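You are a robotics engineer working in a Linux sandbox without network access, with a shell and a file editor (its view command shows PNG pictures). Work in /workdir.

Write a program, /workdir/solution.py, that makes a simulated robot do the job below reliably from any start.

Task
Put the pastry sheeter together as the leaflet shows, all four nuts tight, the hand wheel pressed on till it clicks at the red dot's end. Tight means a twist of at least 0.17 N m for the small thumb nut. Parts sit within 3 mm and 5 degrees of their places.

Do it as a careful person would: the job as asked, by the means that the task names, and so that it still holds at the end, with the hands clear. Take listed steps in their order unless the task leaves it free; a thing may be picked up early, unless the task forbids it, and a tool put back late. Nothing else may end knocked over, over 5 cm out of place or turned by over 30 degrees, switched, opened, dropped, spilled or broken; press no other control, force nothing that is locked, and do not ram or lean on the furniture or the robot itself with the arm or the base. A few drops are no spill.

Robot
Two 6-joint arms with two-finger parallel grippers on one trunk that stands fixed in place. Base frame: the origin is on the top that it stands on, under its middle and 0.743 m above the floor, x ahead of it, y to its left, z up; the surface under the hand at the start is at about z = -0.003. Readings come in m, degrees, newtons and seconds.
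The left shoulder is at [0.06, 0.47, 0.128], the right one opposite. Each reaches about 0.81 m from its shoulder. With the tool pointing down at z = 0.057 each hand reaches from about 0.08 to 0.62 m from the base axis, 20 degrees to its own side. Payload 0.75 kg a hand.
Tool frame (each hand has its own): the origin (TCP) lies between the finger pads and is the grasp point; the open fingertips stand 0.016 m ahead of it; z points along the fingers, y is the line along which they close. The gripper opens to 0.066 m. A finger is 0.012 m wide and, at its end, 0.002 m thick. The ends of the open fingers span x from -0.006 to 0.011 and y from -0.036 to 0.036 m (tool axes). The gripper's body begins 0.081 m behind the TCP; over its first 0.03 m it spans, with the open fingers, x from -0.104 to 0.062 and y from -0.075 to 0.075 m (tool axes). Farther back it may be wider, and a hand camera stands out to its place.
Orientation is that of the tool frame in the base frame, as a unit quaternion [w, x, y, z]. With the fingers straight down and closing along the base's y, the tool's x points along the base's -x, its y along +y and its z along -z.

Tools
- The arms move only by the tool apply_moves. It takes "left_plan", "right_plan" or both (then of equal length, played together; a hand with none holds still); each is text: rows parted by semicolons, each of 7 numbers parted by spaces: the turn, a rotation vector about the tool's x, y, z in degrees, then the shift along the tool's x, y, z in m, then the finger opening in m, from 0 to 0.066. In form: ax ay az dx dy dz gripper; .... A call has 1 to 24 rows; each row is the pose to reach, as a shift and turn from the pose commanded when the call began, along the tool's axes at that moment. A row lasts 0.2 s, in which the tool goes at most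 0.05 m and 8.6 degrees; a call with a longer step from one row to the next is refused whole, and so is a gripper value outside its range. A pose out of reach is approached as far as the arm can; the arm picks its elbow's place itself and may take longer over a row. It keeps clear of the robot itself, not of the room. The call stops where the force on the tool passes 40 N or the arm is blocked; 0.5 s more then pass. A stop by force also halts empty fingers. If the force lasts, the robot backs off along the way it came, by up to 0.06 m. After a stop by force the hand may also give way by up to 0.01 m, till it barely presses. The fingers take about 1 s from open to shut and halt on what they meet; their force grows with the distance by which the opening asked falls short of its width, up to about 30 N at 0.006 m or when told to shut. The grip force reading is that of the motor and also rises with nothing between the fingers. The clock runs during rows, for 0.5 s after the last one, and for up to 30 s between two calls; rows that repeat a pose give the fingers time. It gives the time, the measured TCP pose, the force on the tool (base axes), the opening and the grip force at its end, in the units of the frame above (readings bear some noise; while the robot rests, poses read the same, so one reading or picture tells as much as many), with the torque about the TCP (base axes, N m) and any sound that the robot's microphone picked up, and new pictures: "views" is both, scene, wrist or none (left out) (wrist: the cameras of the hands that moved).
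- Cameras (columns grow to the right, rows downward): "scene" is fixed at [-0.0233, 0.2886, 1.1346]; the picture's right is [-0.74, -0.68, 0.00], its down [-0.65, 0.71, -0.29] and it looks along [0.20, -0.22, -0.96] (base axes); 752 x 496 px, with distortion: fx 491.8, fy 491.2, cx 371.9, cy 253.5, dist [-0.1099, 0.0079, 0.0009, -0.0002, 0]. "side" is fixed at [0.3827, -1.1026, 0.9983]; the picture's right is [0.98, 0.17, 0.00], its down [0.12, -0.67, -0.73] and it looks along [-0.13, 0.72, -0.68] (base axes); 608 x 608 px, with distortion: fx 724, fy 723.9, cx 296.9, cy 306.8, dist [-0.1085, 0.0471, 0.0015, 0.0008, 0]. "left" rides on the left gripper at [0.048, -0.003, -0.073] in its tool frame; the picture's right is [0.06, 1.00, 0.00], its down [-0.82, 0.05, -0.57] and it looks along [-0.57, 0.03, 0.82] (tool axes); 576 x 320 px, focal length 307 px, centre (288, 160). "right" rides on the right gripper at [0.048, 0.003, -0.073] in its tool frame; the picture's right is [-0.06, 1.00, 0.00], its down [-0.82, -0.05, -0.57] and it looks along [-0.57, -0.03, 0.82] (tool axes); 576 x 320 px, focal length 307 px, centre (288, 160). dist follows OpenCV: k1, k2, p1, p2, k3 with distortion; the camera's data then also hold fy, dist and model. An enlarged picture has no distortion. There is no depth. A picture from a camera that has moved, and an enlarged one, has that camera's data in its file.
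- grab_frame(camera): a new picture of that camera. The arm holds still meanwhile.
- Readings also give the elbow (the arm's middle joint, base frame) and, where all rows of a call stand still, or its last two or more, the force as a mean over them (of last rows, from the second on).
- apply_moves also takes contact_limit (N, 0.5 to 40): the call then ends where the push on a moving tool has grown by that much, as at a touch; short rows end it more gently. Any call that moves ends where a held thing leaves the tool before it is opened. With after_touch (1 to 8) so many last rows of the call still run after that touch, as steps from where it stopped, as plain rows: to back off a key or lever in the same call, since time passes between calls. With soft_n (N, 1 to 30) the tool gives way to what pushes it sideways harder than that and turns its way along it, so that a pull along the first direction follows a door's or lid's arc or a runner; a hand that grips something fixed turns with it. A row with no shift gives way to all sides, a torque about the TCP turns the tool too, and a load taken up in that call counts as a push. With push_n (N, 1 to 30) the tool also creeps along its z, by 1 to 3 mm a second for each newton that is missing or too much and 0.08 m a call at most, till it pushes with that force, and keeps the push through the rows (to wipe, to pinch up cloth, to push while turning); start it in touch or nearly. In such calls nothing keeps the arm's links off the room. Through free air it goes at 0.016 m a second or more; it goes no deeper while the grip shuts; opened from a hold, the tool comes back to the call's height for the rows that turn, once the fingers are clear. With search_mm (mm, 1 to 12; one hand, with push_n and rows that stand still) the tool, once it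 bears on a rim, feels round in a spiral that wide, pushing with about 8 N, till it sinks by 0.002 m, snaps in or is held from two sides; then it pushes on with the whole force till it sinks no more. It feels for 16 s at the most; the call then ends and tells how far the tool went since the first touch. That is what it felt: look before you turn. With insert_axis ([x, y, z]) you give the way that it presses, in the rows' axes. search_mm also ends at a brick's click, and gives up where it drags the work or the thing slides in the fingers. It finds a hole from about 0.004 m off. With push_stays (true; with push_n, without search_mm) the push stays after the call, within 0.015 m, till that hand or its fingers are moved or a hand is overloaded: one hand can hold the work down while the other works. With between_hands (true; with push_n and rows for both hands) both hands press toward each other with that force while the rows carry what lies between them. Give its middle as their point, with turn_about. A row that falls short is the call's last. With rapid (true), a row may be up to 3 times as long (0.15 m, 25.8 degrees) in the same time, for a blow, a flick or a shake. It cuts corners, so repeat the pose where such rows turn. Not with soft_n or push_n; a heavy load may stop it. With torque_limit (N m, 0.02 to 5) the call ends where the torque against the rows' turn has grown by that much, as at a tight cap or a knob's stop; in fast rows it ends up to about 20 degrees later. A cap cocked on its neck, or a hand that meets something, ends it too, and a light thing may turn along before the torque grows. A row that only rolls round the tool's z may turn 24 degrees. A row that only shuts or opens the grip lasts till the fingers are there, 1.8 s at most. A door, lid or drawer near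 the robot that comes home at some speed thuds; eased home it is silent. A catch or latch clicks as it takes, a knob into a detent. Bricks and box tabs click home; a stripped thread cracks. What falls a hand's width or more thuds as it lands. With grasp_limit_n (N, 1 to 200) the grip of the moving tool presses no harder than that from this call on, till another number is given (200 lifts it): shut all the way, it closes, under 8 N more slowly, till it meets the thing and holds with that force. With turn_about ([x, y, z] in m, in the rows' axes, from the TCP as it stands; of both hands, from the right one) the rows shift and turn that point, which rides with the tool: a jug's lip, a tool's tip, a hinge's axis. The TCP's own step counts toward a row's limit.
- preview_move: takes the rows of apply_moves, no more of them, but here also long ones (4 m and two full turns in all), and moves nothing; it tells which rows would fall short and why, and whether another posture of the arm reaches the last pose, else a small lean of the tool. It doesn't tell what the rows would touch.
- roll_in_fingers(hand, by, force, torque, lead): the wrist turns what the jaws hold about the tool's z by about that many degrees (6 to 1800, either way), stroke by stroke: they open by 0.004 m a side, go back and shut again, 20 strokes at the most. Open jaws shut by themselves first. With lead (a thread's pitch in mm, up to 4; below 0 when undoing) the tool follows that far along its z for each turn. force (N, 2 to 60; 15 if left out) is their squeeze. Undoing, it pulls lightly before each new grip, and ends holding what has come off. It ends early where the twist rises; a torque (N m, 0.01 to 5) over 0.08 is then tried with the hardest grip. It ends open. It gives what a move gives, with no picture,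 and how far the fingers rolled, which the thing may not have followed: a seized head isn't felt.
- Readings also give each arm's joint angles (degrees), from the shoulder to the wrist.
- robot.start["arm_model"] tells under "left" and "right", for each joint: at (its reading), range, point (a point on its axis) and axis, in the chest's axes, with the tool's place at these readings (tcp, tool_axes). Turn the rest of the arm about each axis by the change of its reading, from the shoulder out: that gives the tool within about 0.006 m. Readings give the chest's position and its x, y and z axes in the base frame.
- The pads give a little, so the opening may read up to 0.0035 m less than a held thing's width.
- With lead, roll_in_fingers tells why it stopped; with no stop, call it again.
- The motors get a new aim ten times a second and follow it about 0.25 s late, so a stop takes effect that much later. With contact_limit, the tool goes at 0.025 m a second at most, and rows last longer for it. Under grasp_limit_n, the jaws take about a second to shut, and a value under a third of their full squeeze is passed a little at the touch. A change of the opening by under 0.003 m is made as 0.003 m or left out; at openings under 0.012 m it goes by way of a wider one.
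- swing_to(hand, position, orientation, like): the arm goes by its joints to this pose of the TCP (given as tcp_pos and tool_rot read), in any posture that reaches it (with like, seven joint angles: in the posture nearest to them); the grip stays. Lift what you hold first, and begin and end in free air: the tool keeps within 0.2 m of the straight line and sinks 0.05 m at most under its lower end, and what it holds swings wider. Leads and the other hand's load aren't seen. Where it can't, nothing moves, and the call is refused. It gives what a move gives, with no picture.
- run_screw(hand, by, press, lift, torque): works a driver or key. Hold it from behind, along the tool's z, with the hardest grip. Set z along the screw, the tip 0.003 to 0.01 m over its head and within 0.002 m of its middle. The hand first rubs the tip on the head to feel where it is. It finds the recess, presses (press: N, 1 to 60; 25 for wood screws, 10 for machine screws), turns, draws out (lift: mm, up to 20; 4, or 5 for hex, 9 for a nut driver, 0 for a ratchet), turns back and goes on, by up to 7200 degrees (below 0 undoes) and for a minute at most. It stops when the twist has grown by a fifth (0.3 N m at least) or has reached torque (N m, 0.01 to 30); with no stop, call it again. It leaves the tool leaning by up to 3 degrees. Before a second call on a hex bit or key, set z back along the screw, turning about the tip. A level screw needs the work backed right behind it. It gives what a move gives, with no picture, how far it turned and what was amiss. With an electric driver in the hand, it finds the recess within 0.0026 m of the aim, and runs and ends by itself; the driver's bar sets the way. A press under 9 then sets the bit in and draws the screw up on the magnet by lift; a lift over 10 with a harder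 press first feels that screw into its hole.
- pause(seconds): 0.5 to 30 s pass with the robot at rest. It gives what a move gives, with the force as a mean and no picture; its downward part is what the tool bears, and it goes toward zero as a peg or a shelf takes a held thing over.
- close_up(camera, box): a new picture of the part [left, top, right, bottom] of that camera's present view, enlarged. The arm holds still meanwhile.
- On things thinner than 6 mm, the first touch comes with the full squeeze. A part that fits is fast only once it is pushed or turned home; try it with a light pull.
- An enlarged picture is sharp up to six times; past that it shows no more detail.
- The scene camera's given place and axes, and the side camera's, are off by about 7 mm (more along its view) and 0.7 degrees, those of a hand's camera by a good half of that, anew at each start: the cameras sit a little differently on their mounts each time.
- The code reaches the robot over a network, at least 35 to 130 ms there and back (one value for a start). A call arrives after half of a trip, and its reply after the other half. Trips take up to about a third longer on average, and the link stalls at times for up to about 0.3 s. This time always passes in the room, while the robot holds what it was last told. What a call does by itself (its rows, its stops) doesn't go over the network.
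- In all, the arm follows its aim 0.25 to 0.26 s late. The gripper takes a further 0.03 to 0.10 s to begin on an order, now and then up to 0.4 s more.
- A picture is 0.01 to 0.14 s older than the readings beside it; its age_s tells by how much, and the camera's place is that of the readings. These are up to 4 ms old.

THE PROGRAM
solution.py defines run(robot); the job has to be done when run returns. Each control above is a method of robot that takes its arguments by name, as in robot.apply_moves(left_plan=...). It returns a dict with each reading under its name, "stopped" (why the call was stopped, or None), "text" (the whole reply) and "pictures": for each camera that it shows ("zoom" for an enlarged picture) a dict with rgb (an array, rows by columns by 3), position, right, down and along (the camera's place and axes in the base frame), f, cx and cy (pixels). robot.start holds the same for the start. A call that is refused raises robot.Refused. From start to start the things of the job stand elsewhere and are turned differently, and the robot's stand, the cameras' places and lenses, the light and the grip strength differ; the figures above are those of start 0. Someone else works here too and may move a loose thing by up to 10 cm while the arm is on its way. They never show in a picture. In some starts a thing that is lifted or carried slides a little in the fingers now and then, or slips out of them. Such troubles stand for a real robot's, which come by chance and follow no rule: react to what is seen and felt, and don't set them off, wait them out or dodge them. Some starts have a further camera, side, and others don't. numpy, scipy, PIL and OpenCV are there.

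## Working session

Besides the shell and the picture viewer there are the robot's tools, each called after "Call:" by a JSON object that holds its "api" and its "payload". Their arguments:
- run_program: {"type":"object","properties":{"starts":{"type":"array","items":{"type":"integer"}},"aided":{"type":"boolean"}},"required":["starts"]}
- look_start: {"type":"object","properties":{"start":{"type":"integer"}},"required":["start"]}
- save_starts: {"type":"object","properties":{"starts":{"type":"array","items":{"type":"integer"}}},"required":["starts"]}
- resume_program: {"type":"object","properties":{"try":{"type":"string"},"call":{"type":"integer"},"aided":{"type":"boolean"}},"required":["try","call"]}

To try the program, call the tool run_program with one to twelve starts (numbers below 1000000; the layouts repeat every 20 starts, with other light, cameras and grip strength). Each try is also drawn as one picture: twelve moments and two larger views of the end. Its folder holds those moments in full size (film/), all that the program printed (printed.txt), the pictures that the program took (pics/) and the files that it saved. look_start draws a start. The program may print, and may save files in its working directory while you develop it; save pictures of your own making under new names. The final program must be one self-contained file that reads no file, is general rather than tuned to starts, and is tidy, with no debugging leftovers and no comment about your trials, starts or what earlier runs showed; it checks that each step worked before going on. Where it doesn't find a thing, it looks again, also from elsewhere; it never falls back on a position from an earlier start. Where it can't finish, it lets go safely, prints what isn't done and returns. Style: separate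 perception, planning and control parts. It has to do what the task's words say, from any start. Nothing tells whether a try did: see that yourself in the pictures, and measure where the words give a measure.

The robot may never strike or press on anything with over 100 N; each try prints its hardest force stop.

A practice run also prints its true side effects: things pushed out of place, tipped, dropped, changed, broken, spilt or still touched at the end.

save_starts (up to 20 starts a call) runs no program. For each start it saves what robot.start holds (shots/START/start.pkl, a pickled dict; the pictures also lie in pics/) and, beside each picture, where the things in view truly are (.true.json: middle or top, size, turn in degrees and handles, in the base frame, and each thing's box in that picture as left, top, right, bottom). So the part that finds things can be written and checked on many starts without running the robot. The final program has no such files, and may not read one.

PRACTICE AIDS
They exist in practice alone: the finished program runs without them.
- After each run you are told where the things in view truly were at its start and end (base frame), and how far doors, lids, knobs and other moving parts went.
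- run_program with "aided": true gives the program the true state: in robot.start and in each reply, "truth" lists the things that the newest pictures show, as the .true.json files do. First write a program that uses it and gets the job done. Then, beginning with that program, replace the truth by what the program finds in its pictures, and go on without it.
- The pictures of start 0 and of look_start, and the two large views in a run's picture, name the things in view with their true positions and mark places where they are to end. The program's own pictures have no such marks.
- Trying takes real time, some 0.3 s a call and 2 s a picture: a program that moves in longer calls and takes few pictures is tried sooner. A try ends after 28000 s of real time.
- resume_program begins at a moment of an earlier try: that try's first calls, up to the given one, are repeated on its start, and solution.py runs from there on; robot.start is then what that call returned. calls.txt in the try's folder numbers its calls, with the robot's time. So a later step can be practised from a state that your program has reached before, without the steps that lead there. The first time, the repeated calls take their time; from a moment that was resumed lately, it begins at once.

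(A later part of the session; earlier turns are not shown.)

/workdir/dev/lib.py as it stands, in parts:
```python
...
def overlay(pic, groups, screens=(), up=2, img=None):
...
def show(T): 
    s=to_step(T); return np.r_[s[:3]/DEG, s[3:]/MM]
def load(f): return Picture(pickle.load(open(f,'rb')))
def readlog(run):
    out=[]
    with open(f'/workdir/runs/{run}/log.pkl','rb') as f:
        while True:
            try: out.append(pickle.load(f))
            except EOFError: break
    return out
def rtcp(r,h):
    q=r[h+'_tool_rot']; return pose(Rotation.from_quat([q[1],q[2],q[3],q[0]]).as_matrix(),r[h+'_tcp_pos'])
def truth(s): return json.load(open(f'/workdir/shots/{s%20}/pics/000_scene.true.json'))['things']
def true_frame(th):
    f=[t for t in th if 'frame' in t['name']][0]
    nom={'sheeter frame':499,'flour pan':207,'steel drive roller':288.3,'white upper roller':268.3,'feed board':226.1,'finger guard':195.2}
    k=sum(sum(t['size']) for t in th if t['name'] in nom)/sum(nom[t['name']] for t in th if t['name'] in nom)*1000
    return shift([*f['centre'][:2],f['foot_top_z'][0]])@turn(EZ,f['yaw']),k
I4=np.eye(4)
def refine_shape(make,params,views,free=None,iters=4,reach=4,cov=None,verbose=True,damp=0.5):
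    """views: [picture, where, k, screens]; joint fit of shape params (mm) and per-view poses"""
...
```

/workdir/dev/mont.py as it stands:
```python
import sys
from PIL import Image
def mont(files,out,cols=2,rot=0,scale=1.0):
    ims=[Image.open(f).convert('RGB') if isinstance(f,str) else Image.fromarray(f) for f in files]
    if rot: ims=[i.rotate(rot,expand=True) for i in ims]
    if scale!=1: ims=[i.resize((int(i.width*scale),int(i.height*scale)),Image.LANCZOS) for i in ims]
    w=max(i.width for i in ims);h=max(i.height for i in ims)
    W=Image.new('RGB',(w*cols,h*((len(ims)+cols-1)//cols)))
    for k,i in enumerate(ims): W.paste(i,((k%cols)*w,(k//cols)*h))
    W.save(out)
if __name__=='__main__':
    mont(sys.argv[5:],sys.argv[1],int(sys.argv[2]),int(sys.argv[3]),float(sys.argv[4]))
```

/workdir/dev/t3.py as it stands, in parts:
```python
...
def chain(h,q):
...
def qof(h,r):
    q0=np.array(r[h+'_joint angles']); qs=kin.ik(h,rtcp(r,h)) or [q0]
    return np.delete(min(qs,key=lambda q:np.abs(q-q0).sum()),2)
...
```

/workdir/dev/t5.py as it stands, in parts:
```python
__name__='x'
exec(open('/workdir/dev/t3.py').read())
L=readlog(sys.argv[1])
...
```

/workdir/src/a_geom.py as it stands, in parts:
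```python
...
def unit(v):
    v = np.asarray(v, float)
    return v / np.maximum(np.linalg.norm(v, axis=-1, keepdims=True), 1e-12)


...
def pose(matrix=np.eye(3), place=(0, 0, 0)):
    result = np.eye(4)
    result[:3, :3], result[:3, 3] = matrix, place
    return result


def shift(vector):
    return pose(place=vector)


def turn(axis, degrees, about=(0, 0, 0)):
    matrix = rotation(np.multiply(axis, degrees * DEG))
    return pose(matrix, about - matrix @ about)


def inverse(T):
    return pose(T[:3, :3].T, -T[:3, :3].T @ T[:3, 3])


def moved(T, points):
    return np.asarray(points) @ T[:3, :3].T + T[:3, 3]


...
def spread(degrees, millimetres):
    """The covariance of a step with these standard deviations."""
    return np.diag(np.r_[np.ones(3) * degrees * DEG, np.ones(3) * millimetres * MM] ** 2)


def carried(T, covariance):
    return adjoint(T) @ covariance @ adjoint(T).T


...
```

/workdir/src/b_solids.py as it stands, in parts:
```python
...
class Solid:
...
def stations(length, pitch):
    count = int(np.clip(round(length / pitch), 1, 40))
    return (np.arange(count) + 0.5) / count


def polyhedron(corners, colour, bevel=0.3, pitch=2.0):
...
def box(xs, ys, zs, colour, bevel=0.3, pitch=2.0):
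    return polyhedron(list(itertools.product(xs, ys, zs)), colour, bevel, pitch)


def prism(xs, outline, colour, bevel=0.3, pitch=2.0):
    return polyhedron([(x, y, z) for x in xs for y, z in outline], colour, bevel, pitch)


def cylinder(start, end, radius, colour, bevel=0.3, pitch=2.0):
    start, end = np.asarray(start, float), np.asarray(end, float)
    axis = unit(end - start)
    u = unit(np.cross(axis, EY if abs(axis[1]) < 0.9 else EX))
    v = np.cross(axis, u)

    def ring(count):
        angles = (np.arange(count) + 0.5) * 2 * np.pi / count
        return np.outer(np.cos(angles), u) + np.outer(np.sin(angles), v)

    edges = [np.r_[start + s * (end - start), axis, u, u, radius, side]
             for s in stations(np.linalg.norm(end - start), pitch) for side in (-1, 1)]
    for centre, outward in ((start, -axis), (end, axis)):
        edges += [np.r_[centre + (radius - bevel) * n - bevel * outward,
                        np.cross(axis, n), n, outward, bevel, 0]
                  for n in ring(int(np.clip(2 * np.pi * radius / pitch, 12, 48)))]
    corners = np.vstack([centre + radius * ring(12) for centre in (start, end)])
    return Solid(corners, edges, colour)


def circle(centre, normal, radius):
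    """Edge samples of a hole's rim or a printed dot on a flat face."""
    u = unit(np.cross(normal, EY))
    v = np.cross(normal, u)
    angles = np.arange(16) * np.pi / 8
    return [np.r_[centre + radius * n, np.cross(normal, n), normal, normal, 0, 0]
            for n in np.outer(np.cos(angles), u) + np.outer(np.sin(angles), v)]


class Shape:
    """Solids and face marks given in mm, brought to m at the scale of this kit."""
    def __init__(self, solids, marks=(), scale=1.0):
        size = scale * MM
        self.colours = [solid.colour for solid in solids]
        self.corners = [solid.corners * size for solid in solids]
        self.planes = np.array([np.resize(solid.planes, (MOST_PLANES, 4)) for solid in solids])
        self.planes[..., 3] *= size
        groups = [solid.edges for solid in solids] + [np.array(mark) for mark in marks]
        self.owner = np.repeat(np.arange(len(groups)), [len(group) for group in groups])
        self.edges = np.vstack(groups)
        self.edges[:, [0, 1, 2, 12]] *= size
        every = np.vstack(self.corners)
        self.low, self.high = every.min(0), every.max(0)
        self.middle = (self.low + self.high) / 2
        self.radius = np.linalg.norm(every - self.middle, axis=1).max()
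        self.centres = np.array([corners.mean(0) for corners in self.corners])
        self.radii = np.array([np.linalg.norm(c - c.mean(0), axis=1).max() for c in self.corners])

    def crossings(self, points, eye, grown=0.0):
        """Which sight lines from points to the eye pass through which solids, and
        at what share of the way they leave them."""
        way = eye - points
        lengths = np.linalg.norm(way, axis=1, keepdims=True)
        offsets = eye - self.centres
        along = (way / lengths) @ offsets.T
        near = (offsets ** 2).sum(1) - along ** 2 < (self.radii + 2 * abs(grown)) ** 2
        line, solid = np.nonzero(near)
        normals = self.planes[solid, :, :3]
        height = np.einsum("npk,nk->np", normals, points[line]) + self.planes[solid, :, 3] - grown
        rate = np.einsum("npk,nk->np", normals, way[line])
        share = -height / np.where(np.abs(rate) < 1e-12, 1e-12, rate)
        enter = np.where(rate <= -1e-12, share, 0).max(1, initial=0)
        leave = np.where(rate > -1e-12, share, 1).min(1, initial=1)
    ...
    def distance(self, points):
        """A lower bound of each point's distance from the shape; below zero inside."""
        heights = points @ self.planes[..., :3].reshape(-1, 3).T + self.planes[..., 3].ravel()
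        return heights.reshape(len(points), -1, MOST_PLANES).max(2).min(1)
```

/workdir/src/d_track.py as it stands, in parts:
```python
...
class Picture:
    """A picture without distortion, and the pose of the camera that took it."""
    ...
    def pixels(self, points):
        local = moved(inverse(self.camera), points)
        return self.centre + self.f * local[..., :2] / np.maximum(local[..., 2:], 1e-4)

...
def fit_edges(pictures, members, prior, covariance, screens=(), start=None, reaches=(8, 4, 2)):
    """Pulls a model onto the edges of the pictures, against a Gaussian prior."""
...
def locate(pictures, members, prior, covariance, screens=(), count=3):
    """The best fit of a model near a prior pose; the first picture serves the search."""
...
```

View /workdir/dev/m.png

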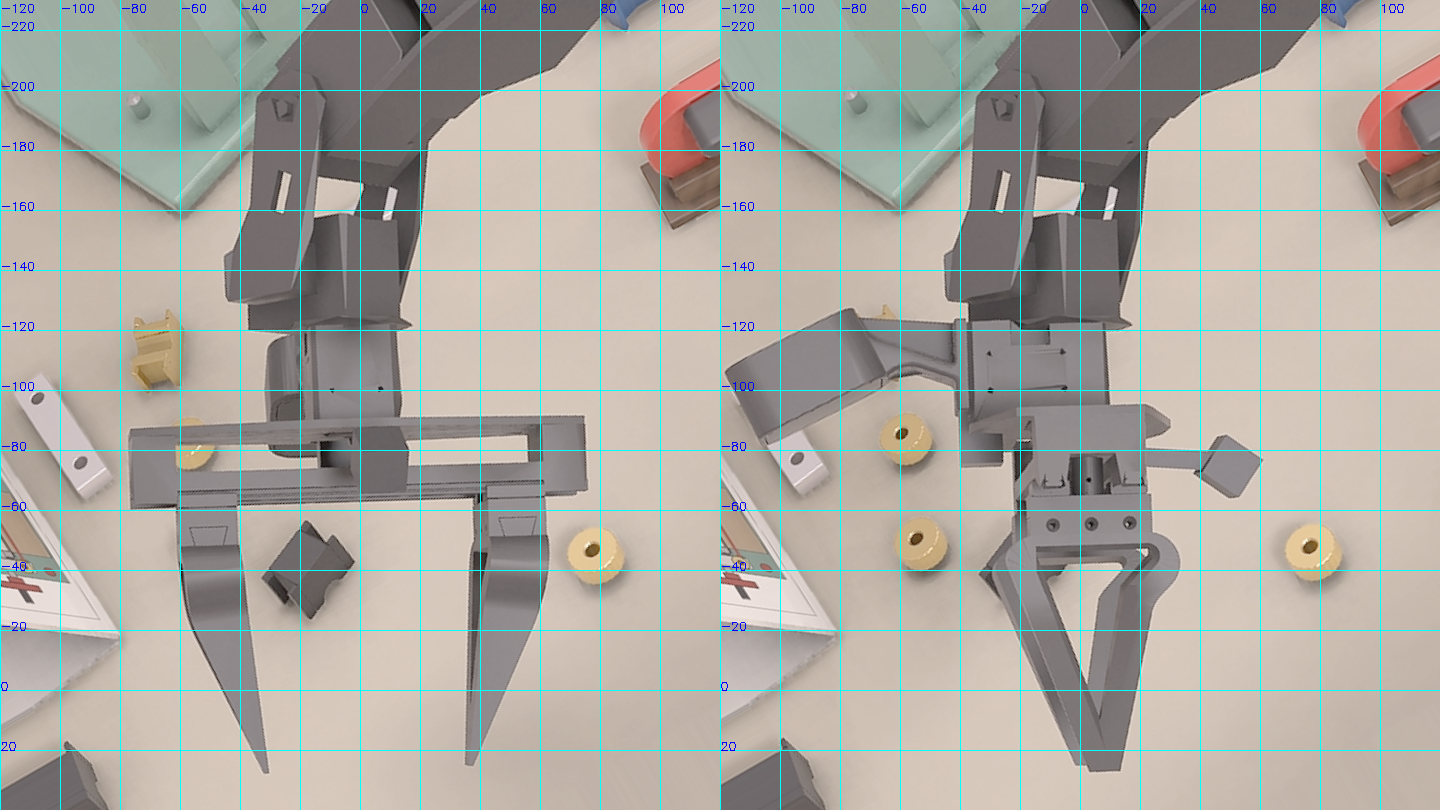

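View /workdir/dev/m2.png

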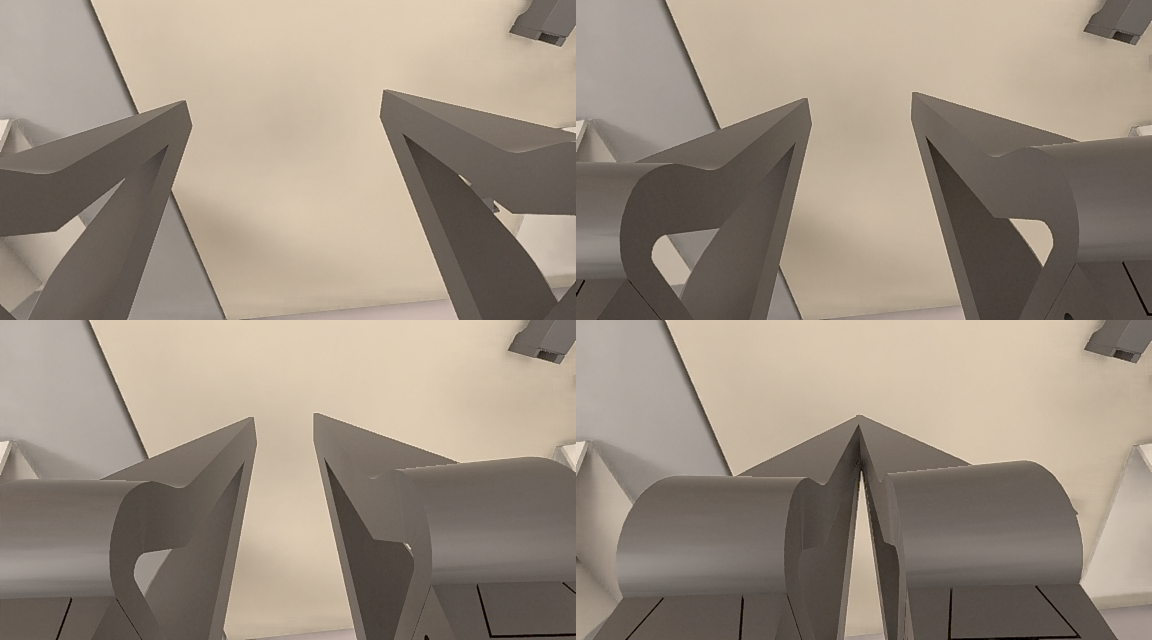

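```bash
cd /workdir; cat > dev/t7.py <<'EOF'
exec(open('/workdir/dev/lib.py').read())
P=dict(X0=-2,X1=9.5,T=1.5,Y=0,YI=4.5,XL=-22,XH=20,XO=20,YO=25,YL=4.5)
def fingers(g,X0,X1,T,Y,YI,XL,XH,XO,YO,YL):
    so=[]
    for s in (-1,1):
        pts=[(X0,Y,16),(X1,Y,16),(X0,Y+T,16),(X1,Y+T,16),(XL,YI,-34),(XH,YI,-34),(XH,YO,-34),(XL,YO,-34)]
        so.append(polyhedron([(x,s*(y+g*500),z) for x,y,z in pts],'k',0.01,1.0))
        e=so[-1].edges; so[-1].edges=e[e[:,2]>-20]
    return Shape(so)
views=[];info=[]
def add(r,h,g,data,name):
    p=Picture(data); p.camera=inverse(rtcp(r,h))@p.told
    p.camera=X[h]
    cov=carried(p.camera,spread(0.4,4))
    f=locate([p],[(fingers(g,**P),I4)],I4,cov); views.append([p,f.where,g,(),I4]); info.append((name,h,g))
L=readlog('009_start0'); d=L[0][2]; X={h:inverse(rtcp(d,h))@Picture(d['pictures'][h]).told for h in HANDS}
for n,kw,r,tag in L:
    if 'left_tcp_pos' in r: last=r
    if tag and tag[0] in('fing','fingz') and r.get('pictures') and tag[2]>0: add(last,tag[1],tag[2],list(r['pictures'].values())[0],tag[0])
for s in range(20):
    d=pickle.load(open(f'shots/{s}/start.pkl','rb')); X={h:inverse(rtcp(d,h))@Picture(d['pictures'][h]).told for h in HANDS}
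    for h in HANDS: add(d,h,0.066,d['pictures'][h],s)
refine_shape(fingers,P,views,free=['X0','T','Y','YI','XL','XH','YO'],iters=8,reach=5,cov=spread(0.4,4))
out=[]
for v,i in zip(views,info):
    C=inverse(v[1])@v[0].camera; o=np.r_[show(v[1])[:3],C[:3,3]/MM]
    if isinstance(i[0],str): print(i,o)
    else: out.append(o)
out=np.array(out); print(out[::2].mean(0),out[::2].std(0),out[1::2].mean(0),out[1::2].std(0))
mont([overlay(v[0],[([(fingers(v[2],**P),I4)],v[1])],up=1.3) for v in (views[0],views[5])],'dev/m.png',2)
EOF
time python3 dev/t7.py
```

```text
score 0.574 X0=-1.02(0.05) T=1.45(0.05) Y=-0.24(0.10) YI=5.20(0.10) XL=-20.50(0.21) XH=19.37(0.08) YO=25.65(0.19)
score 0.894 X0=-0.53(0.04) T=1.63(0.05) Y=0.07(0.10) YI=5.02(0.09) XL=-18.33(0.17) XH=19.41(0.07) YO=24.37(0.16)
('fing', 'left', 0.066) [  0.18   0.13   0.06  52.19  -3.03 -78.8 ]
('fingz', 'left', 0.066) [  0.32   0.19   0.17  52.28  -3.39 -78.94]
('fing', 'left', 0.05) [  0.17   0.13   0.06  52.2   -3.01 -78.83]
('fingz', 'left', 0.05) [  0.23   0.16   0.12  52.3   -3.18 -79.08]
('fing', 'left', 0.035) [  0.14   0.13   0.03  52.26  -2.95 -78.94]
('fingz', 'left', 0.035) [  0.28   0.19   0.16  52.43  -3.31 -79.24]
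('fing', 'left', 0.02) [  0.17   0.14   0.02  52.38  -2.98 -79.11]
('fingz', 'left', 0.02) [  0.35   0.23   0.27  52.72  -3.53 -79.73]
('fing', 'left', 0.066) [  0.17   0.15   0.05  52.21  -3.01 -78.8 ]
('fingz', 'left', 0.066) [  0.32   0.18   0.17  52.27  -3.38 -78.95]
('fing', 'right', 0.066) [ -0.06  -0.07   0.2   50.27   3.93 -80.28]
('fingz', 'right', 0.066) [ -0.16  -0.04   0.1   50.34   4.21 -80.45]
('fing', 'right', 0.05) [ -0.03  -0.08   0.2   50.3    3.88 -80.35]
('fingz', 'right', 0.05) [ -0.1   -0.03   0.12  50.41   4.07 -80.56]
('fing', 'right', 0.035) [ -0.06  -0.07   0.17  50.36   3.95 -80.45]
('fingz', 'right', 0.035) [ -0.09  -0.05   0.14  50.49   4.03 -80.81]
('fing', 'right', 0.02) [ -0.13  -0.06   0.06  50.5    4.18 -80.73]
('fingz', 'right', 0.02) [ -0.1   -0.04   0.13  50.75   4.08 -81.41]
('fing', 'right', 0.066) [ -0.06  -0.07   0.2   50.28   3.93 -80.28]
('fingz', 'right', 0.066) [ -0.16  -0.04   0.1   50.34   4.21 -80.45]
[ -0.01   0.13   0.11  49.55  -3.11 -72.43] [0.22 0.15 0.21 3.35 2.36 4.53] [ -0.04   0.15  -0.03  49.26   3.92 -74.03] [0.18 0.18 0.21 3.3  3.08 4.07]
real	0m12.552s
user	0m12.051s
sys	0m0.576s
```

View /workdir/dev/m.png

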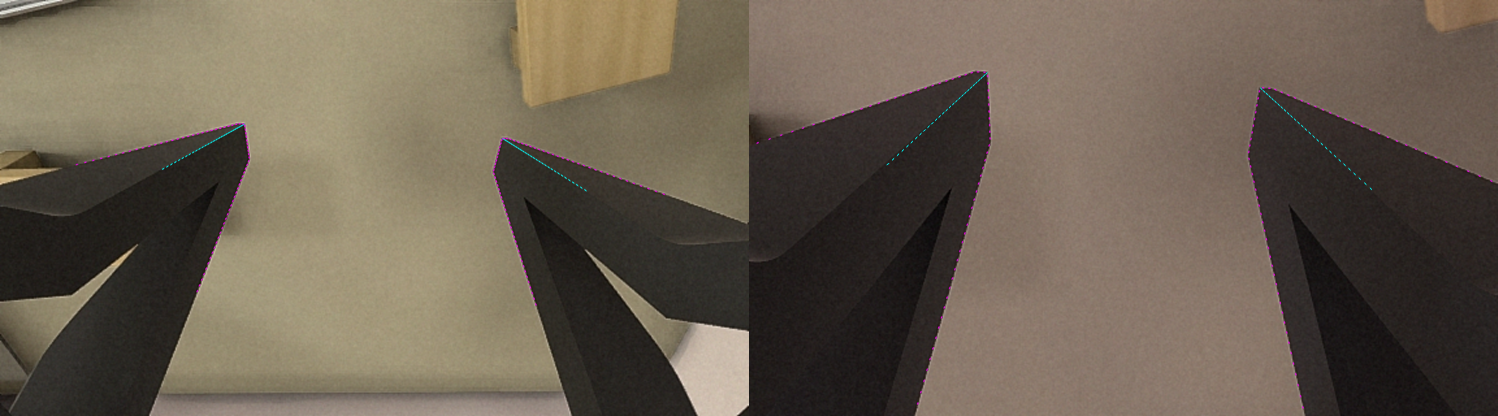

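```bash
cd /workdir; python3 - <<'EOF'
s=open('src/b_solids.py').read()
s=s.replace('''        self.radii = np.array([np.linalg.norm(c - c.mean(0), axis=1).max() for c in self.corners])
''','''        self.radii = np.array([np.linalg.norm(c - c.mean(0), axis=1).max() for c in self.corners])
        plain = ~self._seams()
        self.edges, self.owner = self.edges[plain], self.owner[plain]

    def _seams(self):
        """Which edge samples lie where one solid's face runs on flush into another's."""
        n1, n2 = self.edges[:, 6:9], self.edges[:, 9:12]
        cosine = (n1 * n2).sum(1, keepdims=True)
        sharp = self.edges[:, :3] + self.edges[:, 12:13] * (n1 + n2) / (1 + cosine)
        seams = np.zeros(len(sharp), bool)
        for face, other in ((n1, n2), (n2, n1)):
            beyond = sharp + 0.5 * MM * unit(other - cosine * face)
            seams |= ((self.distance(beyond - 0.05 * MM * face) < 0)
                      & (self.distance(beyond + 0.05 * MM * face) > 0))
        return seams & (cosine[:, 0] < 0.999)
''')
s=s.replace('''def cylinder(start, end, radius, colour, bevel=0.3, pitch=2.0):
    start, end = np.asarray(start, float), np.asarray(end, float)
''','''def cylinder(start, end, radius, colour, bevel=0.3, pitch=2.0, taper=0.0):
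    """With taper, the far end has a chamfer of that size."""
    start, end = np.asarray(start, float), np.asarray(end, float)
''')
s=s.replace('''    edges = [np.r_[start + s * (end - start), axis, u, u, radius, side]
             for s in stations(np.linalg.norm(end - start), pitch) for side in (-1, 1)]
    for centre, outward in ((start, -axis), (end, axis)):
        edges += [np.r_[centre + (radius - bevel) * n - bevel * outward,
                        np.cross(axis, n), n, outward, bevel, 0]
                  for n in ring(int(np.clip(2 * np.pi * radius / pitch, 12, 48)))]
''','''    shoulder = end - taper * axis
    edges = [np.r_[start + s * (shoulder - start), axis, u, u, radius, side]
             for s in stations(np.linalg.norm(shoulder - start), pitch) for side in (-1, 1)]
    for n in ring(int(np.clip(2 * np.pi * radius / pitch, 12, 48))):
        tangent, slant = np.cross(axis, n), unit(n + axis)
        edges.append(np.r_[start + (radius - bevel) * n + bevel * axis, tangent, n, -axis, bevel, 0])
        if taper:
            edges.append(np.r_[shoulder + radius * n, tangent, n, slant, 0, 0])
            edges.append(np.r_[end + (radius - taper) * n, tangent, slant, axis, 0, 0])
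        else:
            edges.append(np.r_[end + (radius - bevel) * n - bevel * axis, tangent, n, axis, bevel, 0])
''')
s=s.replace("u = unit(np.cross(normal, EY))\n    v = np.cross(normal, u)\n    angles = np.arange(16) * np.pi / 8\n    return [np.r_[centre + radius","u = unit(np.cross(normal, EY))\n    v = np.cross(normal, u)\n    angles = np.arange(16) * np.pi / 8\n    return [np.r_[centre + radius")
open('src/b_solids.py','w').write(s)
EOF
cat > dev/t8.py <<'EOF'
exec(open('/workdir/dev/lib.py').read())
def block(top,bottom):
    def f(k,H,X,BY,FX,FY,N0,N1,ND):
        t=ND*top;b=ND*bottom
        so=[box((-X,X),(-N0,N0),(b,H-t),'c',.2,1)]
        for s in (-1,1):
            so+=[prism((-X,X),[(s*N0,b),(s*N1,0),(s*N1,H),(s*N0,H-t)],'c',.2,1),box((-X,X),(s*N1,s*BY),(0,H),'c',.2,1)]
            so+=[box((u*FX,u*X),(s*BY,s*FY),(0,H),'c',.2,1) for u in (-1,1)]
        return Shape(so,(),k)
    return f
B=dict(X=9.6,BY=11.9,FX=6.6,FY=17.1,N0=2.4,N1=6.9,ND=5.5)
def pan(k,X,Y,H,T,F,BV):
    so=[box((-X,X),(-Y,Y),(0,F),'c',.9,3)]
    for s in (-1,1): so+=[box((-X,X),(s*Y,s*(Y-T)),(F,H),'c',BV,3),box((s*X,s*(X-T)),(T-Y,Y-T),(F,H),'c',BV,3)]
    return Shape(so,(),k)
def roller(k,R,L,CR,CL,SR,A,Bq,CT):
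    so=[cylinder((-L,0,0),(L,0,0),R,'c',.8,3)]
    for s,e in ((-1,A),(1,Bq)): so+=[cylinder((s*L,0,0),(s*CL,0,0),CR,'c',taper=CT),cylinder((s*CL,0,0),(s*e,0,0),SR,'c',taper=1.2)]
    return Shape(so,(),k)
def bar(k,X,Y,H,R,SY): return Shape([box((-X,X),(-Y,Y),(0,H),'c',.6,1.5)],[circle(np.array([0,s*SY,H]),EZ,R) for s in (-1,1)],k)
def board(k,X,Y,H,T,L0,L1,LY,BV): return Shape([box((-X,X),(-Y,Y),(H-T,H),'c',BV,3)]+[box((s*L0,s*L1),(-LY,LY),(0,H-T),'c',.5) for s in (-1,1)],(),k)
def guard(k,X,Y,H): return Shape([box((-X,X),(-Y,Y),(0,H),'c',.4,2)],(),k)
def nut(k,R,Z,H,CR,HR): return Shape([cylinder((0,0,Z),(0,0,H),R,'c',.8,1.5),cylinder((0,0,0),(0,0,Z),CR,'c')],[circle(np.array([0,0,H]),EZ,HR)],k)
def wheel(k,R,T,HR,HL,CZ,CR,CL,BR): return Shape([cylinder((-T,0,0),(T,0,0),R,'c',.8),cylinder((-HL,0,0),(-T,0,0),HR,'c'),cylinder((T,0,CZ),(CL,0,CZ),CR,'c',taper=1.2)],[circle(np.array([-HL,0,0]),-EX,BR)],k)
MODELS={'flour pan':(pan,dict(X=74,Y=23,H=13,T=2,F=2,BV=.8)),'brass bearing':(block(1,0),dict(H=17.9,**B)),'blue gap block':(block(1,1),dict(H=38.9,**B)),'black bearing':(block(0,1),dict(H=24.3,**B)),
'steel drive roller':(roller,dict(R=18.1,L=60,CR=8,CL=74,SR=5,A=98,Bq=118,CT=2.5)),'white upper roller':(roller,dict(R=18.1,L=60,CR=8,CL=74,SR=5,A=98,Bq=98,CT=2.5)),
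'clamp bar':(bar,dict(X=9,Y=39,H=10,R=4,SY=26)),'feed board':(board,dict(X=60,Y=28,H=50.1,T=9,L0=36,L1=54,LY=21,BV=1)),'finger guard':(guard,dict(X=78,Y=2,H=35.2)),
'small thumb nut':(nut,dict(R=11.3,Z=4,H=16,CR=7,HR=3.7)),'wheel':(wheel,dict(R=29,T=5,HR=10,HL=15,CZ=20,CR=5.5,CL=30,BR=5.5))}
L=readlog('009_start0'); th=L[0][2]['truth']; W,k=true_frame(th); ims=[]
fing=lambda g: Shape([polyhedron([(x,s*(y+g*500),z) for x,y,z in [(-2.7,0,16),(7.3,0,16),(-2.7,1.6,16),(7.3,1.6,16),(-29,7.5,-58),(22,7.5,-58),(-29,35,-58),(22,35,-58)]],'k') for s in (-1,1)])
F=fing(0.066); X={'left':(50,-3,-78.8),'right':(48.1,3.9,-80.3)}
for name,(make,P) in MODELS.items():
    if len(sys.argv)>1 and name not in sys.argv: continue
    if name=='wheel': T0=shift([0.175,-0.285,0.031])@turn(EZ,-80); cov0=spread(np.array([1,1,8]),8)
    else:
        t=[t for t in th if t['name']==name][0]; cov0=spread(.3,.5)
        T0=shift([*t['centre'][:2],t['foot_top_z'][0] if 'roller' not in name else t['centre'][2]])@turn(EZ,t['yaw']-(90 if 'roller' in name else 0))
        if 'steel' in name: T0=T0@shift([-0.01*k,0,0])
    views=[]
    for n,kw,r,tag in L:
        if 'left_tcp_pos' in r: last=r
        if not(tag and tag[0] in('part','partz') and tag[2]==name): continue
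        h=tag[1]; p=Picture(list(r['pictures'].values())[0]); M=[(make(k,**P),I4)]
        __name__='x'
        if 'chain' not in globals(): _P=P; exec(open('/workdir/dev/t3.py').read().replace("exec(open('/workdir/dev/lib.py').read())","")); P=_P
        T=chain(h,qof(h,last)+{'left':[-1.38,.39,-.44,1.54,2.44,-4.74],'right':[-.97,-.3,.02,1.97,1.05,2.64]}[h])[-1]
        p.camera=T@pose((inverse(rtcp(last,h))@p.told)[:3,:3],np.array(X[h])*MM); scr=[(F,T,1*MM)]
        cov=carried(inverse(T0)@T,spread(.4,2))+cov0
        if tag[0]=='part': f=locate([p],M,T0,cov,scr)
        else:
            f=fit_edges([p],M,T0,cov,scr,f.where)
            if f.score>.3: views.append([p,f.where,k,scr])
            if name=='wheel': print(show(f.where),f.score)
    print(name,len(views)); refine_shape(make,P,views,iters=4,reach=3,cov=spread(.2,1),damp=3)
    for v in views[:2]:
        im=overlay(v[0],[([(make(k,**P),I4)],v[1])],v[3],up=1); c=v[0].pixels(moved(v[1],make(k,**P).middle)); x=int(np.clip(c[0]-150,0,276)); ims.append(im[:,x:x+300])
mont(ims,'dev/m.png',6,180)
EOF
time python3 dev/t8.py | awk 'NR%3!=2'
```

```text
flour pan 6
score 0.483 X=74.18(0.14) Y=22.99(0.08) H=12.14(0.22) T=2.07(0.10) F=1.94(0.30) BV=-0.22(0.23)
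brass bearing 6
score 0.706 H=17.83(0.11) X=9.54(0.02) BY=11.98(0.04) FX=6.68(0.03) FY=17.07(0.04) N0=2.47(0.02) N1=7.12(0.02) ND=5.34(0.07)
blue gap block 6
score 0.695 H=38.83(0.12) X=9.57(0.02) BY=12.03(0.03) FX=6.62(0.02) FY=17.07(0.03) N0=2.46(0.02) N1=7.11(0.02) ND=5.35(0.06)
black bearing 0
score nan H=24.30(0.58) X=9.60(0.58) BY=11.90(0.58) FX=6.60(0.58) FY=17.10(0.58) N0=2.40(0.58) N1=6.90(0.58) ND=5.50(0.58)
steel drive roller 6
score 0.583 R=18.04(0.04) L=59.87(0.10) CR=7.96(0.08) CL=74.37(0.34) SR=4.74(0.05) A=98.83(0.32) Bq=118.06(0.45) CT=2.22(0.35)
white upper roller 6
score 0.714 R=18.12(0.04) L=59.78(0.10) CR=8.00(0.06) CL=74.48(0.21) SR=4.97(0.06) A=98.07(0.27) Bq=98.36(0.24) CT=2.42(0.20)
clamp bar 6
score 0.823 X=9.04(0.02) Y=39.02(0.07) H=9.78(0.11) R=3.72(0.04) SY=26.13(0.07)
feed board 6
score 0.687 X=60.21(0.10) Y=27.91(0.07) H=50.03(0.15) T=9.46(0.16) L0=36.13(0.07) L1=54.11(0.09) LY=21.21(0.07) BV=1.59(0.24)
finger guard 6
score 0.782 X=77.96(0.16) Y=2.07(0.03) H=34.77(0.18)
small thumb nut 6
score 0.672 R=11.30(0.03) Z=4.02(0.40) H=15.97(0.39) CR=7.00(0.58) HR=4.11(0.03)
[   1.48    2.67  -77.36  157.35 -272.73   30.29] 0.41176053544488794
[   0.09    2.    -78.24  159.35 -276.62   36.14] 0.46110041603748875
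[  -0.84   -0.41  -78.7   159.53 -273.19   32.96] 0.3456412850699813
[   1.43    0.02  -79.92  162.93 -275.51   49.72] 0.3077939895654826
wheel 6
score 0.465 R=28.83(0.06) T=5.30(0.04) HR=10.02(0.11) HL=14.71(0.12) CZ=19.55(0.11) CR=5.74(0.03) CL=29.37(0.14) BR=5.19(0.14)
numpy/_core/fromnumeric.py:3860: RuntimeWarning: Mean of empty slice.
  return _methods._mean(a, axis=axis, dtype=dtype,
numpy/_core/_methods.py:144: RuntimeWarning: invalid value encountered in scalar divide
  ret = ret.dtype.type(ret / rcount)

real	0m14.330s
user	0m16.431s
sys	0m0.569s
```

View /workdir/dev/m.png

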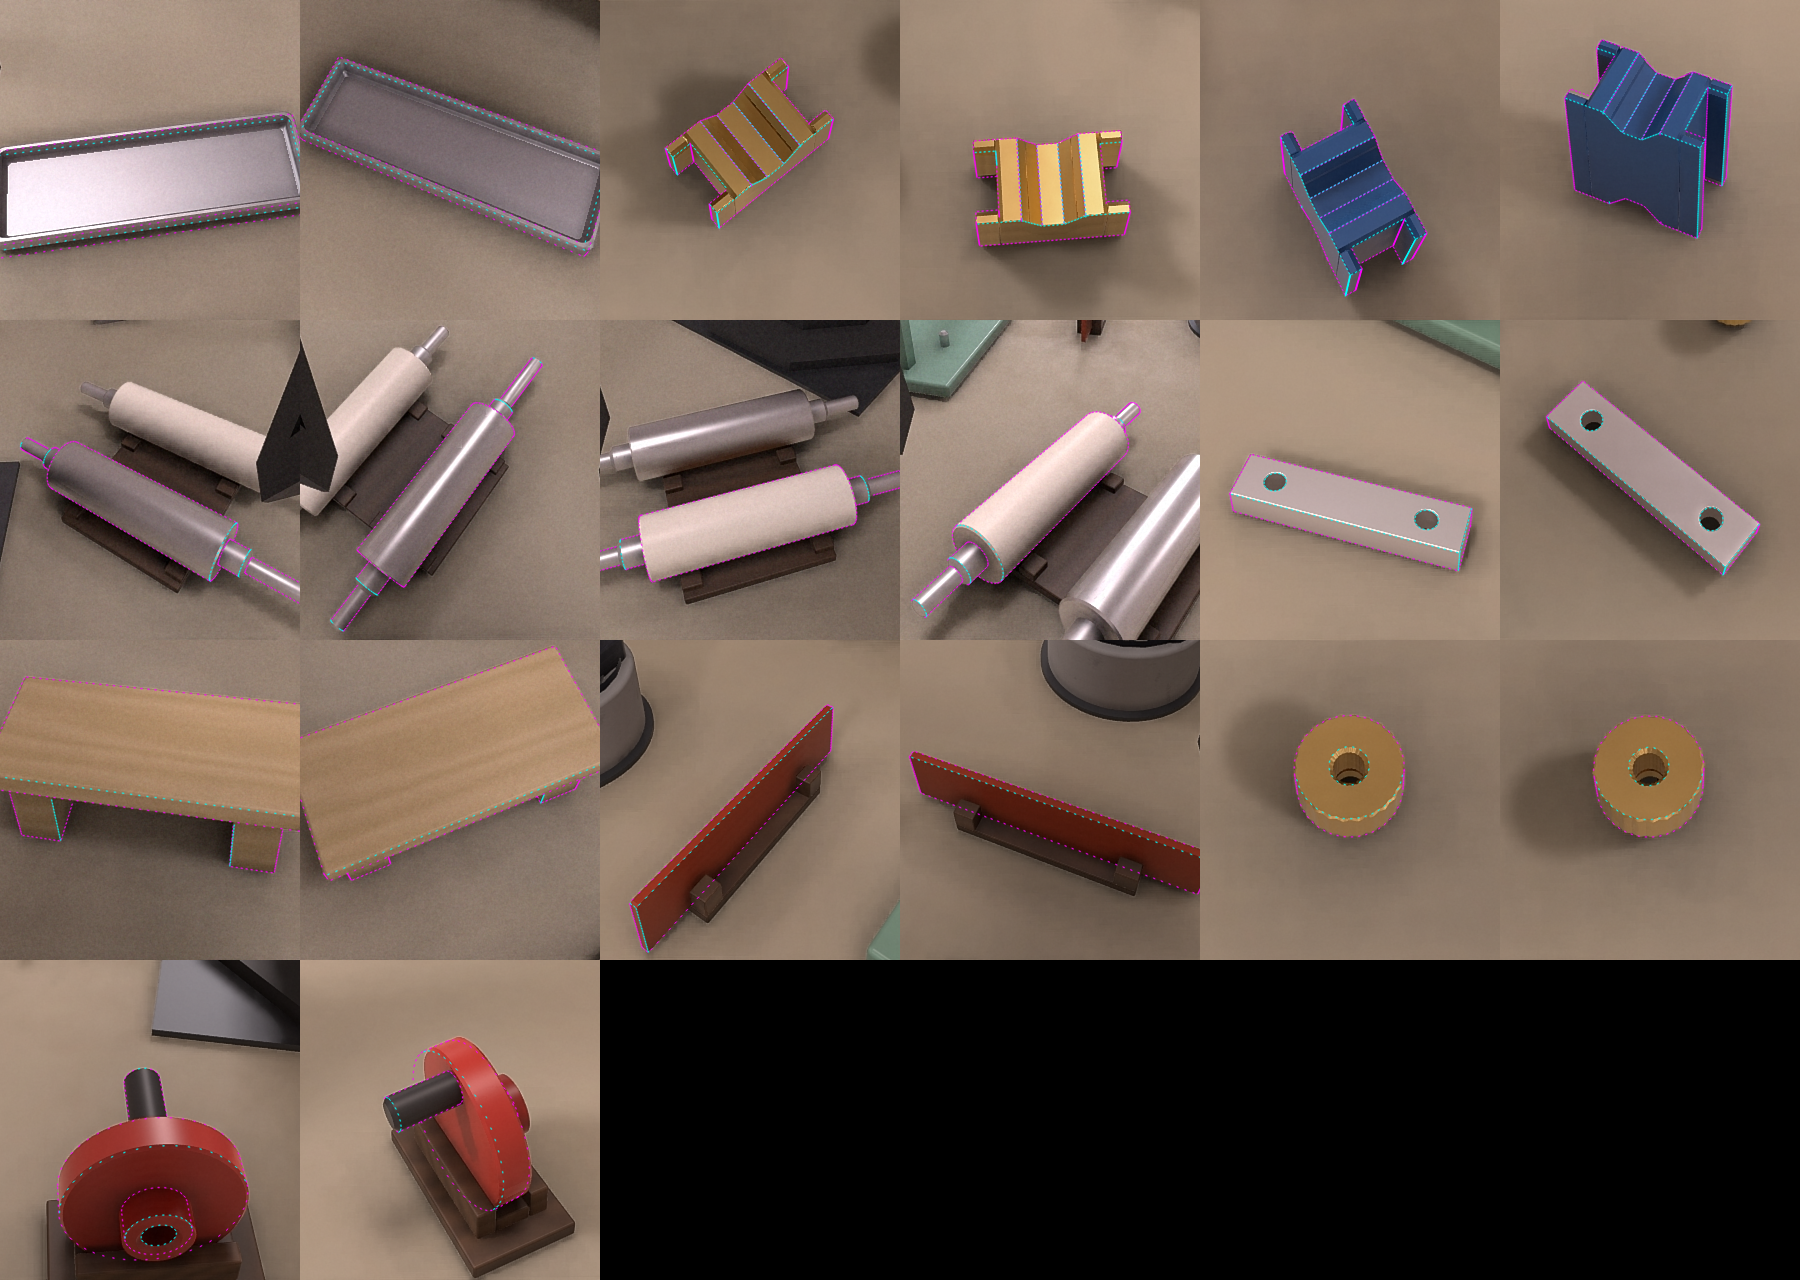

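```bash
cd /workdir; python3 - <<'EOF'
s=open('dev/t8.py').read()
s=s.replace("L=readlog('009_start0')",'''def wheel2(k,R,T,HR,HL,CZ,CR,CL,BR,Z0,SX,SY,ST,JX,JY,JH):
    return Shape([cylinder((-T,0,0),(T,0,0),R,'c',.8),cylinder((-HL,0,0),(-T,0,0),HR,'c'),cylinder((T,0,CZ),(CL,0,CZ),CR,'c',taper=1.2),box((-SX,SX),(-SY,SY),(Z0,Z0+ST),'c',.8)]+[box((s*(T+.5),s*JX),(-JY,JY),(Z0+ST,Z0+JH),'c',.8) for s in (-1,1)],[circle(np.array([-HL,0,0]),-EX,BR)],k)
def guard2(k,SX,SY,J0,J1,JY,JH,ST): return Shape([box((-78,78),(-2,2),(0,35.2),'c',.4,2),box((-SX,SX),(-SY,SY),(-6,ST),'c',.8)]+[box((s*J0,s*J1),(u*2.4,u*JY),(ST,JH),'c',.6) for s in (-1,1) for u in (-1,1)],(),k)
def roller2(k,SX,Y0,Y1,ST,J0,J1,JY0,JY1,JH):
    so=[cylinder((-60,y,0),(60,y,0),18.1,'c',.8,3) for y in (0,-70)]
    return Shape(so+[box((-SX,SX),(Y0,Y1),(-23.9,ST),'c',.8)]+[box((s*J0,s*J1),(y+u*JY0,y+u*JY1),(ST,JH),'c',.6) for s in (-1,1) for u in (-1,1) for y in (0,-70)],(),k)
MODELS={'wheel':(wheel2,dict(R=29,T=5.5,HR=10,HL=15,CZ=19.5,CR=6,CL=29.5,BR=5.2,Z0=-35,SX=22,SY=36,ST=5,JX=13,JY=26,JH=18)),
'finger guard':(guard2,dict(SX=50,SY=11,J0=39,J1=49,JY=11,JH=10,ST=0)),
'white upper roller':(roller2,dict(SX=45,Y0=-94,Y1=24,ST=-18.5,J0=32,J1=42,JY0=12,JY1=20,JH=-13))}
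L=readlog('009_start0')''').replace("shift([0.175,-0.285,0.031])@turn(EZ,-80); cov0=spread(np.array([1,1,8]),8)","shift([0.158,-0.273,0.030])@turn(EZ,-78.5); cov0=spread(np.array([.3,.3,1.5]),2)").replace("iters=4,reach=3","iters=9,reach=6").replace("views[:2]","views[:4]").replace("if name=='wheel': print","if 0: print").replace("f.score>.3","f.score>.2")
s=s.replace("(90 if 'roller' in name else 0))","(90 if 'roller' in name else 0)+(180 if 'white' in name else 0))")
s=s.replace("    for v in views[:4]:","    print([show(v[1]) for v in views[:3]])\n    for v in views[:4]:")
open('dev/t9.py','w').write(s)
s=open('dev/t2.py').read()
s=s[:s.index("P=dict")]+'''P=dict(W=80,B=12,X=85,Y0=12.5,H=110.3,S=28,PH=25,PT=1.6,SH=128,ST=1,C=2.2,CZ=2.2,BV=2.5,GC=-29.6,GI=3,GO=5.6,GX=72.6,GZ0=68,GZ1=108.4,GF=3)
def frame(k,W,B,X,Y0,H,S,PH,PT,SH,ST,C,CZ,BV,GC,GI,GO,GX,GZ0,GZ1,GF):
    so=[box((-105,105),(-W,W),(0,B),'g',BV,4)]; T=6
    for sx in (-1,1):
        xs=(sx*(X-T),sx*(X+T))
        so.append(box(xs,(-Y0,Y0),(B,S),'g'))
        gx=(sx*GX,sx*(X-T))
        so+=[box(gx,(GC-GO,GC+GO),(GZ0-GF,GZ0),'g')]
        for sy in (-1,1):
            so.append(prism(gx,[(GC+sy*GI,GZ0),(GC+sy*GO,GZ0),(GC+sy*GO,GZ1),(GC+sy*(GO-1),GZ1),(GC+sy*GI,GZ1-4)],'g',.1))
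            so.append(prism(xs,[(sy*Y0,B),(sy*39,B),(sy*39,H),(sy*(Y0+C),H),(sy*Y0,H-CZ)],'g'))
            so.append(cylinder((sx*X,sy*26,H),(sx*X,sy*26,SH),2.9,'s',taper=ST))
            so.append(cylinder((sx*45,sy*49,B),(sx*45,sy*49,PH),3.95,'s',taper=PT))
    return Shape(so,[circle(np.array([88,-60,B+.6]),EZ,7.1)],k)
views=[]
_,rec=pickle.load(open('dev/t2.pkl','rb')); i=0
for run in ('006_start0','006_start3','006_start10'):
    L=readlog(run); W,k=true_frame(L[0][2]['truth'])
    for n,kw,r,tag in L[1:]:
        if not tag or not r.get('pictures'): continue
        x=rec[i]; i+=1
        if tag[0]=='zoom' and x[5]>.35: views.append([Picture(r['pictures']['zoom']),x[4],k,()])
W,k=true_frame(truth(0))
for n in ('scene_frame','side_frame'):
    p=load(f'runs/005_start0/{n}.pkl'); f=locate([p],[(frame(k,**P),I4)],W,spread(.7,12)); views+=[[p,f.where,k,()] for _ in range(3)]
refine_shape(frame,P,views,free=[n for n in P if n!='B'],iters=6,reach=4)
im=overlay(p,[([(frame(k,**P),I4)],views[-1][1])],up=4)
mont([im[280:1000,700:1700]],'dev/m2.png',1)
'''
open('dev/t10.py','w').write(s)
EOF
python3 dev/t9.py; python3 dev/t10.py
```

```text
wheel 6
score 0.377 R=29.26(0.05) T=5.59(0.03) HR=10.94(0.06) HL=14.86(0.07) CZ=19.14(0.11) CR=5.95(0.03) CL=30.21(0.15) BR=5.32(0.14) Z0=-34.38(0.13) SX=21.52(0.05) SY=36.00(0.06) ST=4.69(0.10) JX=13.05(0.04) JY=26.08(0.06) JH=18.51(0.11)
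score 0.461 R=29.32(0.06) T=5.75(0.04) HR=11.15(0.07) HL=14.73(0.09) CZ=18.55(0.12) CR=6.03(0.03) CL=31.06(0.14) BR=5.29(0.17) Z0=-34.01(0.16) SX=21.42(0.05) SY=36.30(0.07) ST=3.80(0.14) JX=12.93(0.06) JY=25.74(0.08) JH=18.54(0.15)
[array([   0.95,    2.23,  -77.1 ,  157.19, -273.24,   28.29]), array([   0.36,    0.89,  -77.87,  153.26, -267.43,   28.71]), array([  -0.65,    2.43,  -78.01,  157.61, -261.78,   24.96])]
finger guard 6
score 0.598 SX=49.86(0.09) SY=11.76(0.03) J0=38.21(0.09) J1=49.75(0.08) JY=11.86(0.05) JH=11.44(0.13) ST=-0.57(0.13)
score 0.772 SX=49.77(0.11) SY=11.88(0.04) J0=38.08(0.08) J1=50.05(0.09) JY=11.90(0.05) JH=11.63(0.12) ST=-0.27(0.16)
[array([  -0.06,    0.7 , -101.29,  140.14,  -20.48,    4.32]), array([  -0.33,    0.47, -101.24,  138.45,  -22.38,    3.76]), array([   0.04,    0.34, -101.21,  141.34,  -21.41,    4.78])]
white upper roller 6
score 0.591 SX=45.25(0.07) Y0=-94.42(0.09) Y1=24.51(0.07) ST=-19.18(0.12) J0=33.50(0.10) J1=43.50(0.15) JY0=13.23(0.48) JY1=19.69(0.08) JH=-12.74(0.20)
score 0.623 SX=45.23(0.09) Y0=-95.46(0.12) Y1=24.21(0.08) ST=-19.95(0.20) J0=33.61(0.12) J1=44.87(0.17) JY0=13.40(0.20) JY1=19.59(0.12) JH=-12.40(0.25)
[array([   0.45,    0.49, -123.83,  167.02,  240.8 ,   18.36]), array([   0.81,   -0.2 , -123.39,  167.04,  240.09,   21.8 ]), array([  -0.61,   -0.63, -123.83,  165.97,  239.  ,   19.22])]
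score 0.588 W=79.95(0.02) X=85.07(0.02) Y0=12.52(0.01) H=110.25(0.04) S=28.05(0.03) PH=25.00(1.41) PT=1.60(1.41) SH=128.00(1.41) ST=1.00(1.41) C=1.91(0.04) CZ=2.74(0.06) BV=2.80(0.06) GC=-29.83(0.01) GI=3.14(0.02) GO=5.56(0.01) GX=72.51(0.02) GZ0=68.74(0.08) GZ1=108.83(0.06) GF=2.95(0.11)
score 0.618 W=79.98(0.02) X=85.03(0.02) Y0=12.52(0.01) H=110.16(0.05) S=28.02(0.04) PH=25.00(1.41) PT=1.60(1.41) SH=128.00(1.41) ST=1.00(1.41) C=1.94(0.04) CZ=3.08(0.06) BV=3.05(0.06) GC=-30.10(0.02) GI=3.35(0.02) GO=5.63(0.02) GX=72.11(0.02) GZ0=70.18(0.09) GZ1=109.41(0.07) GF=3.58(0.15)
```

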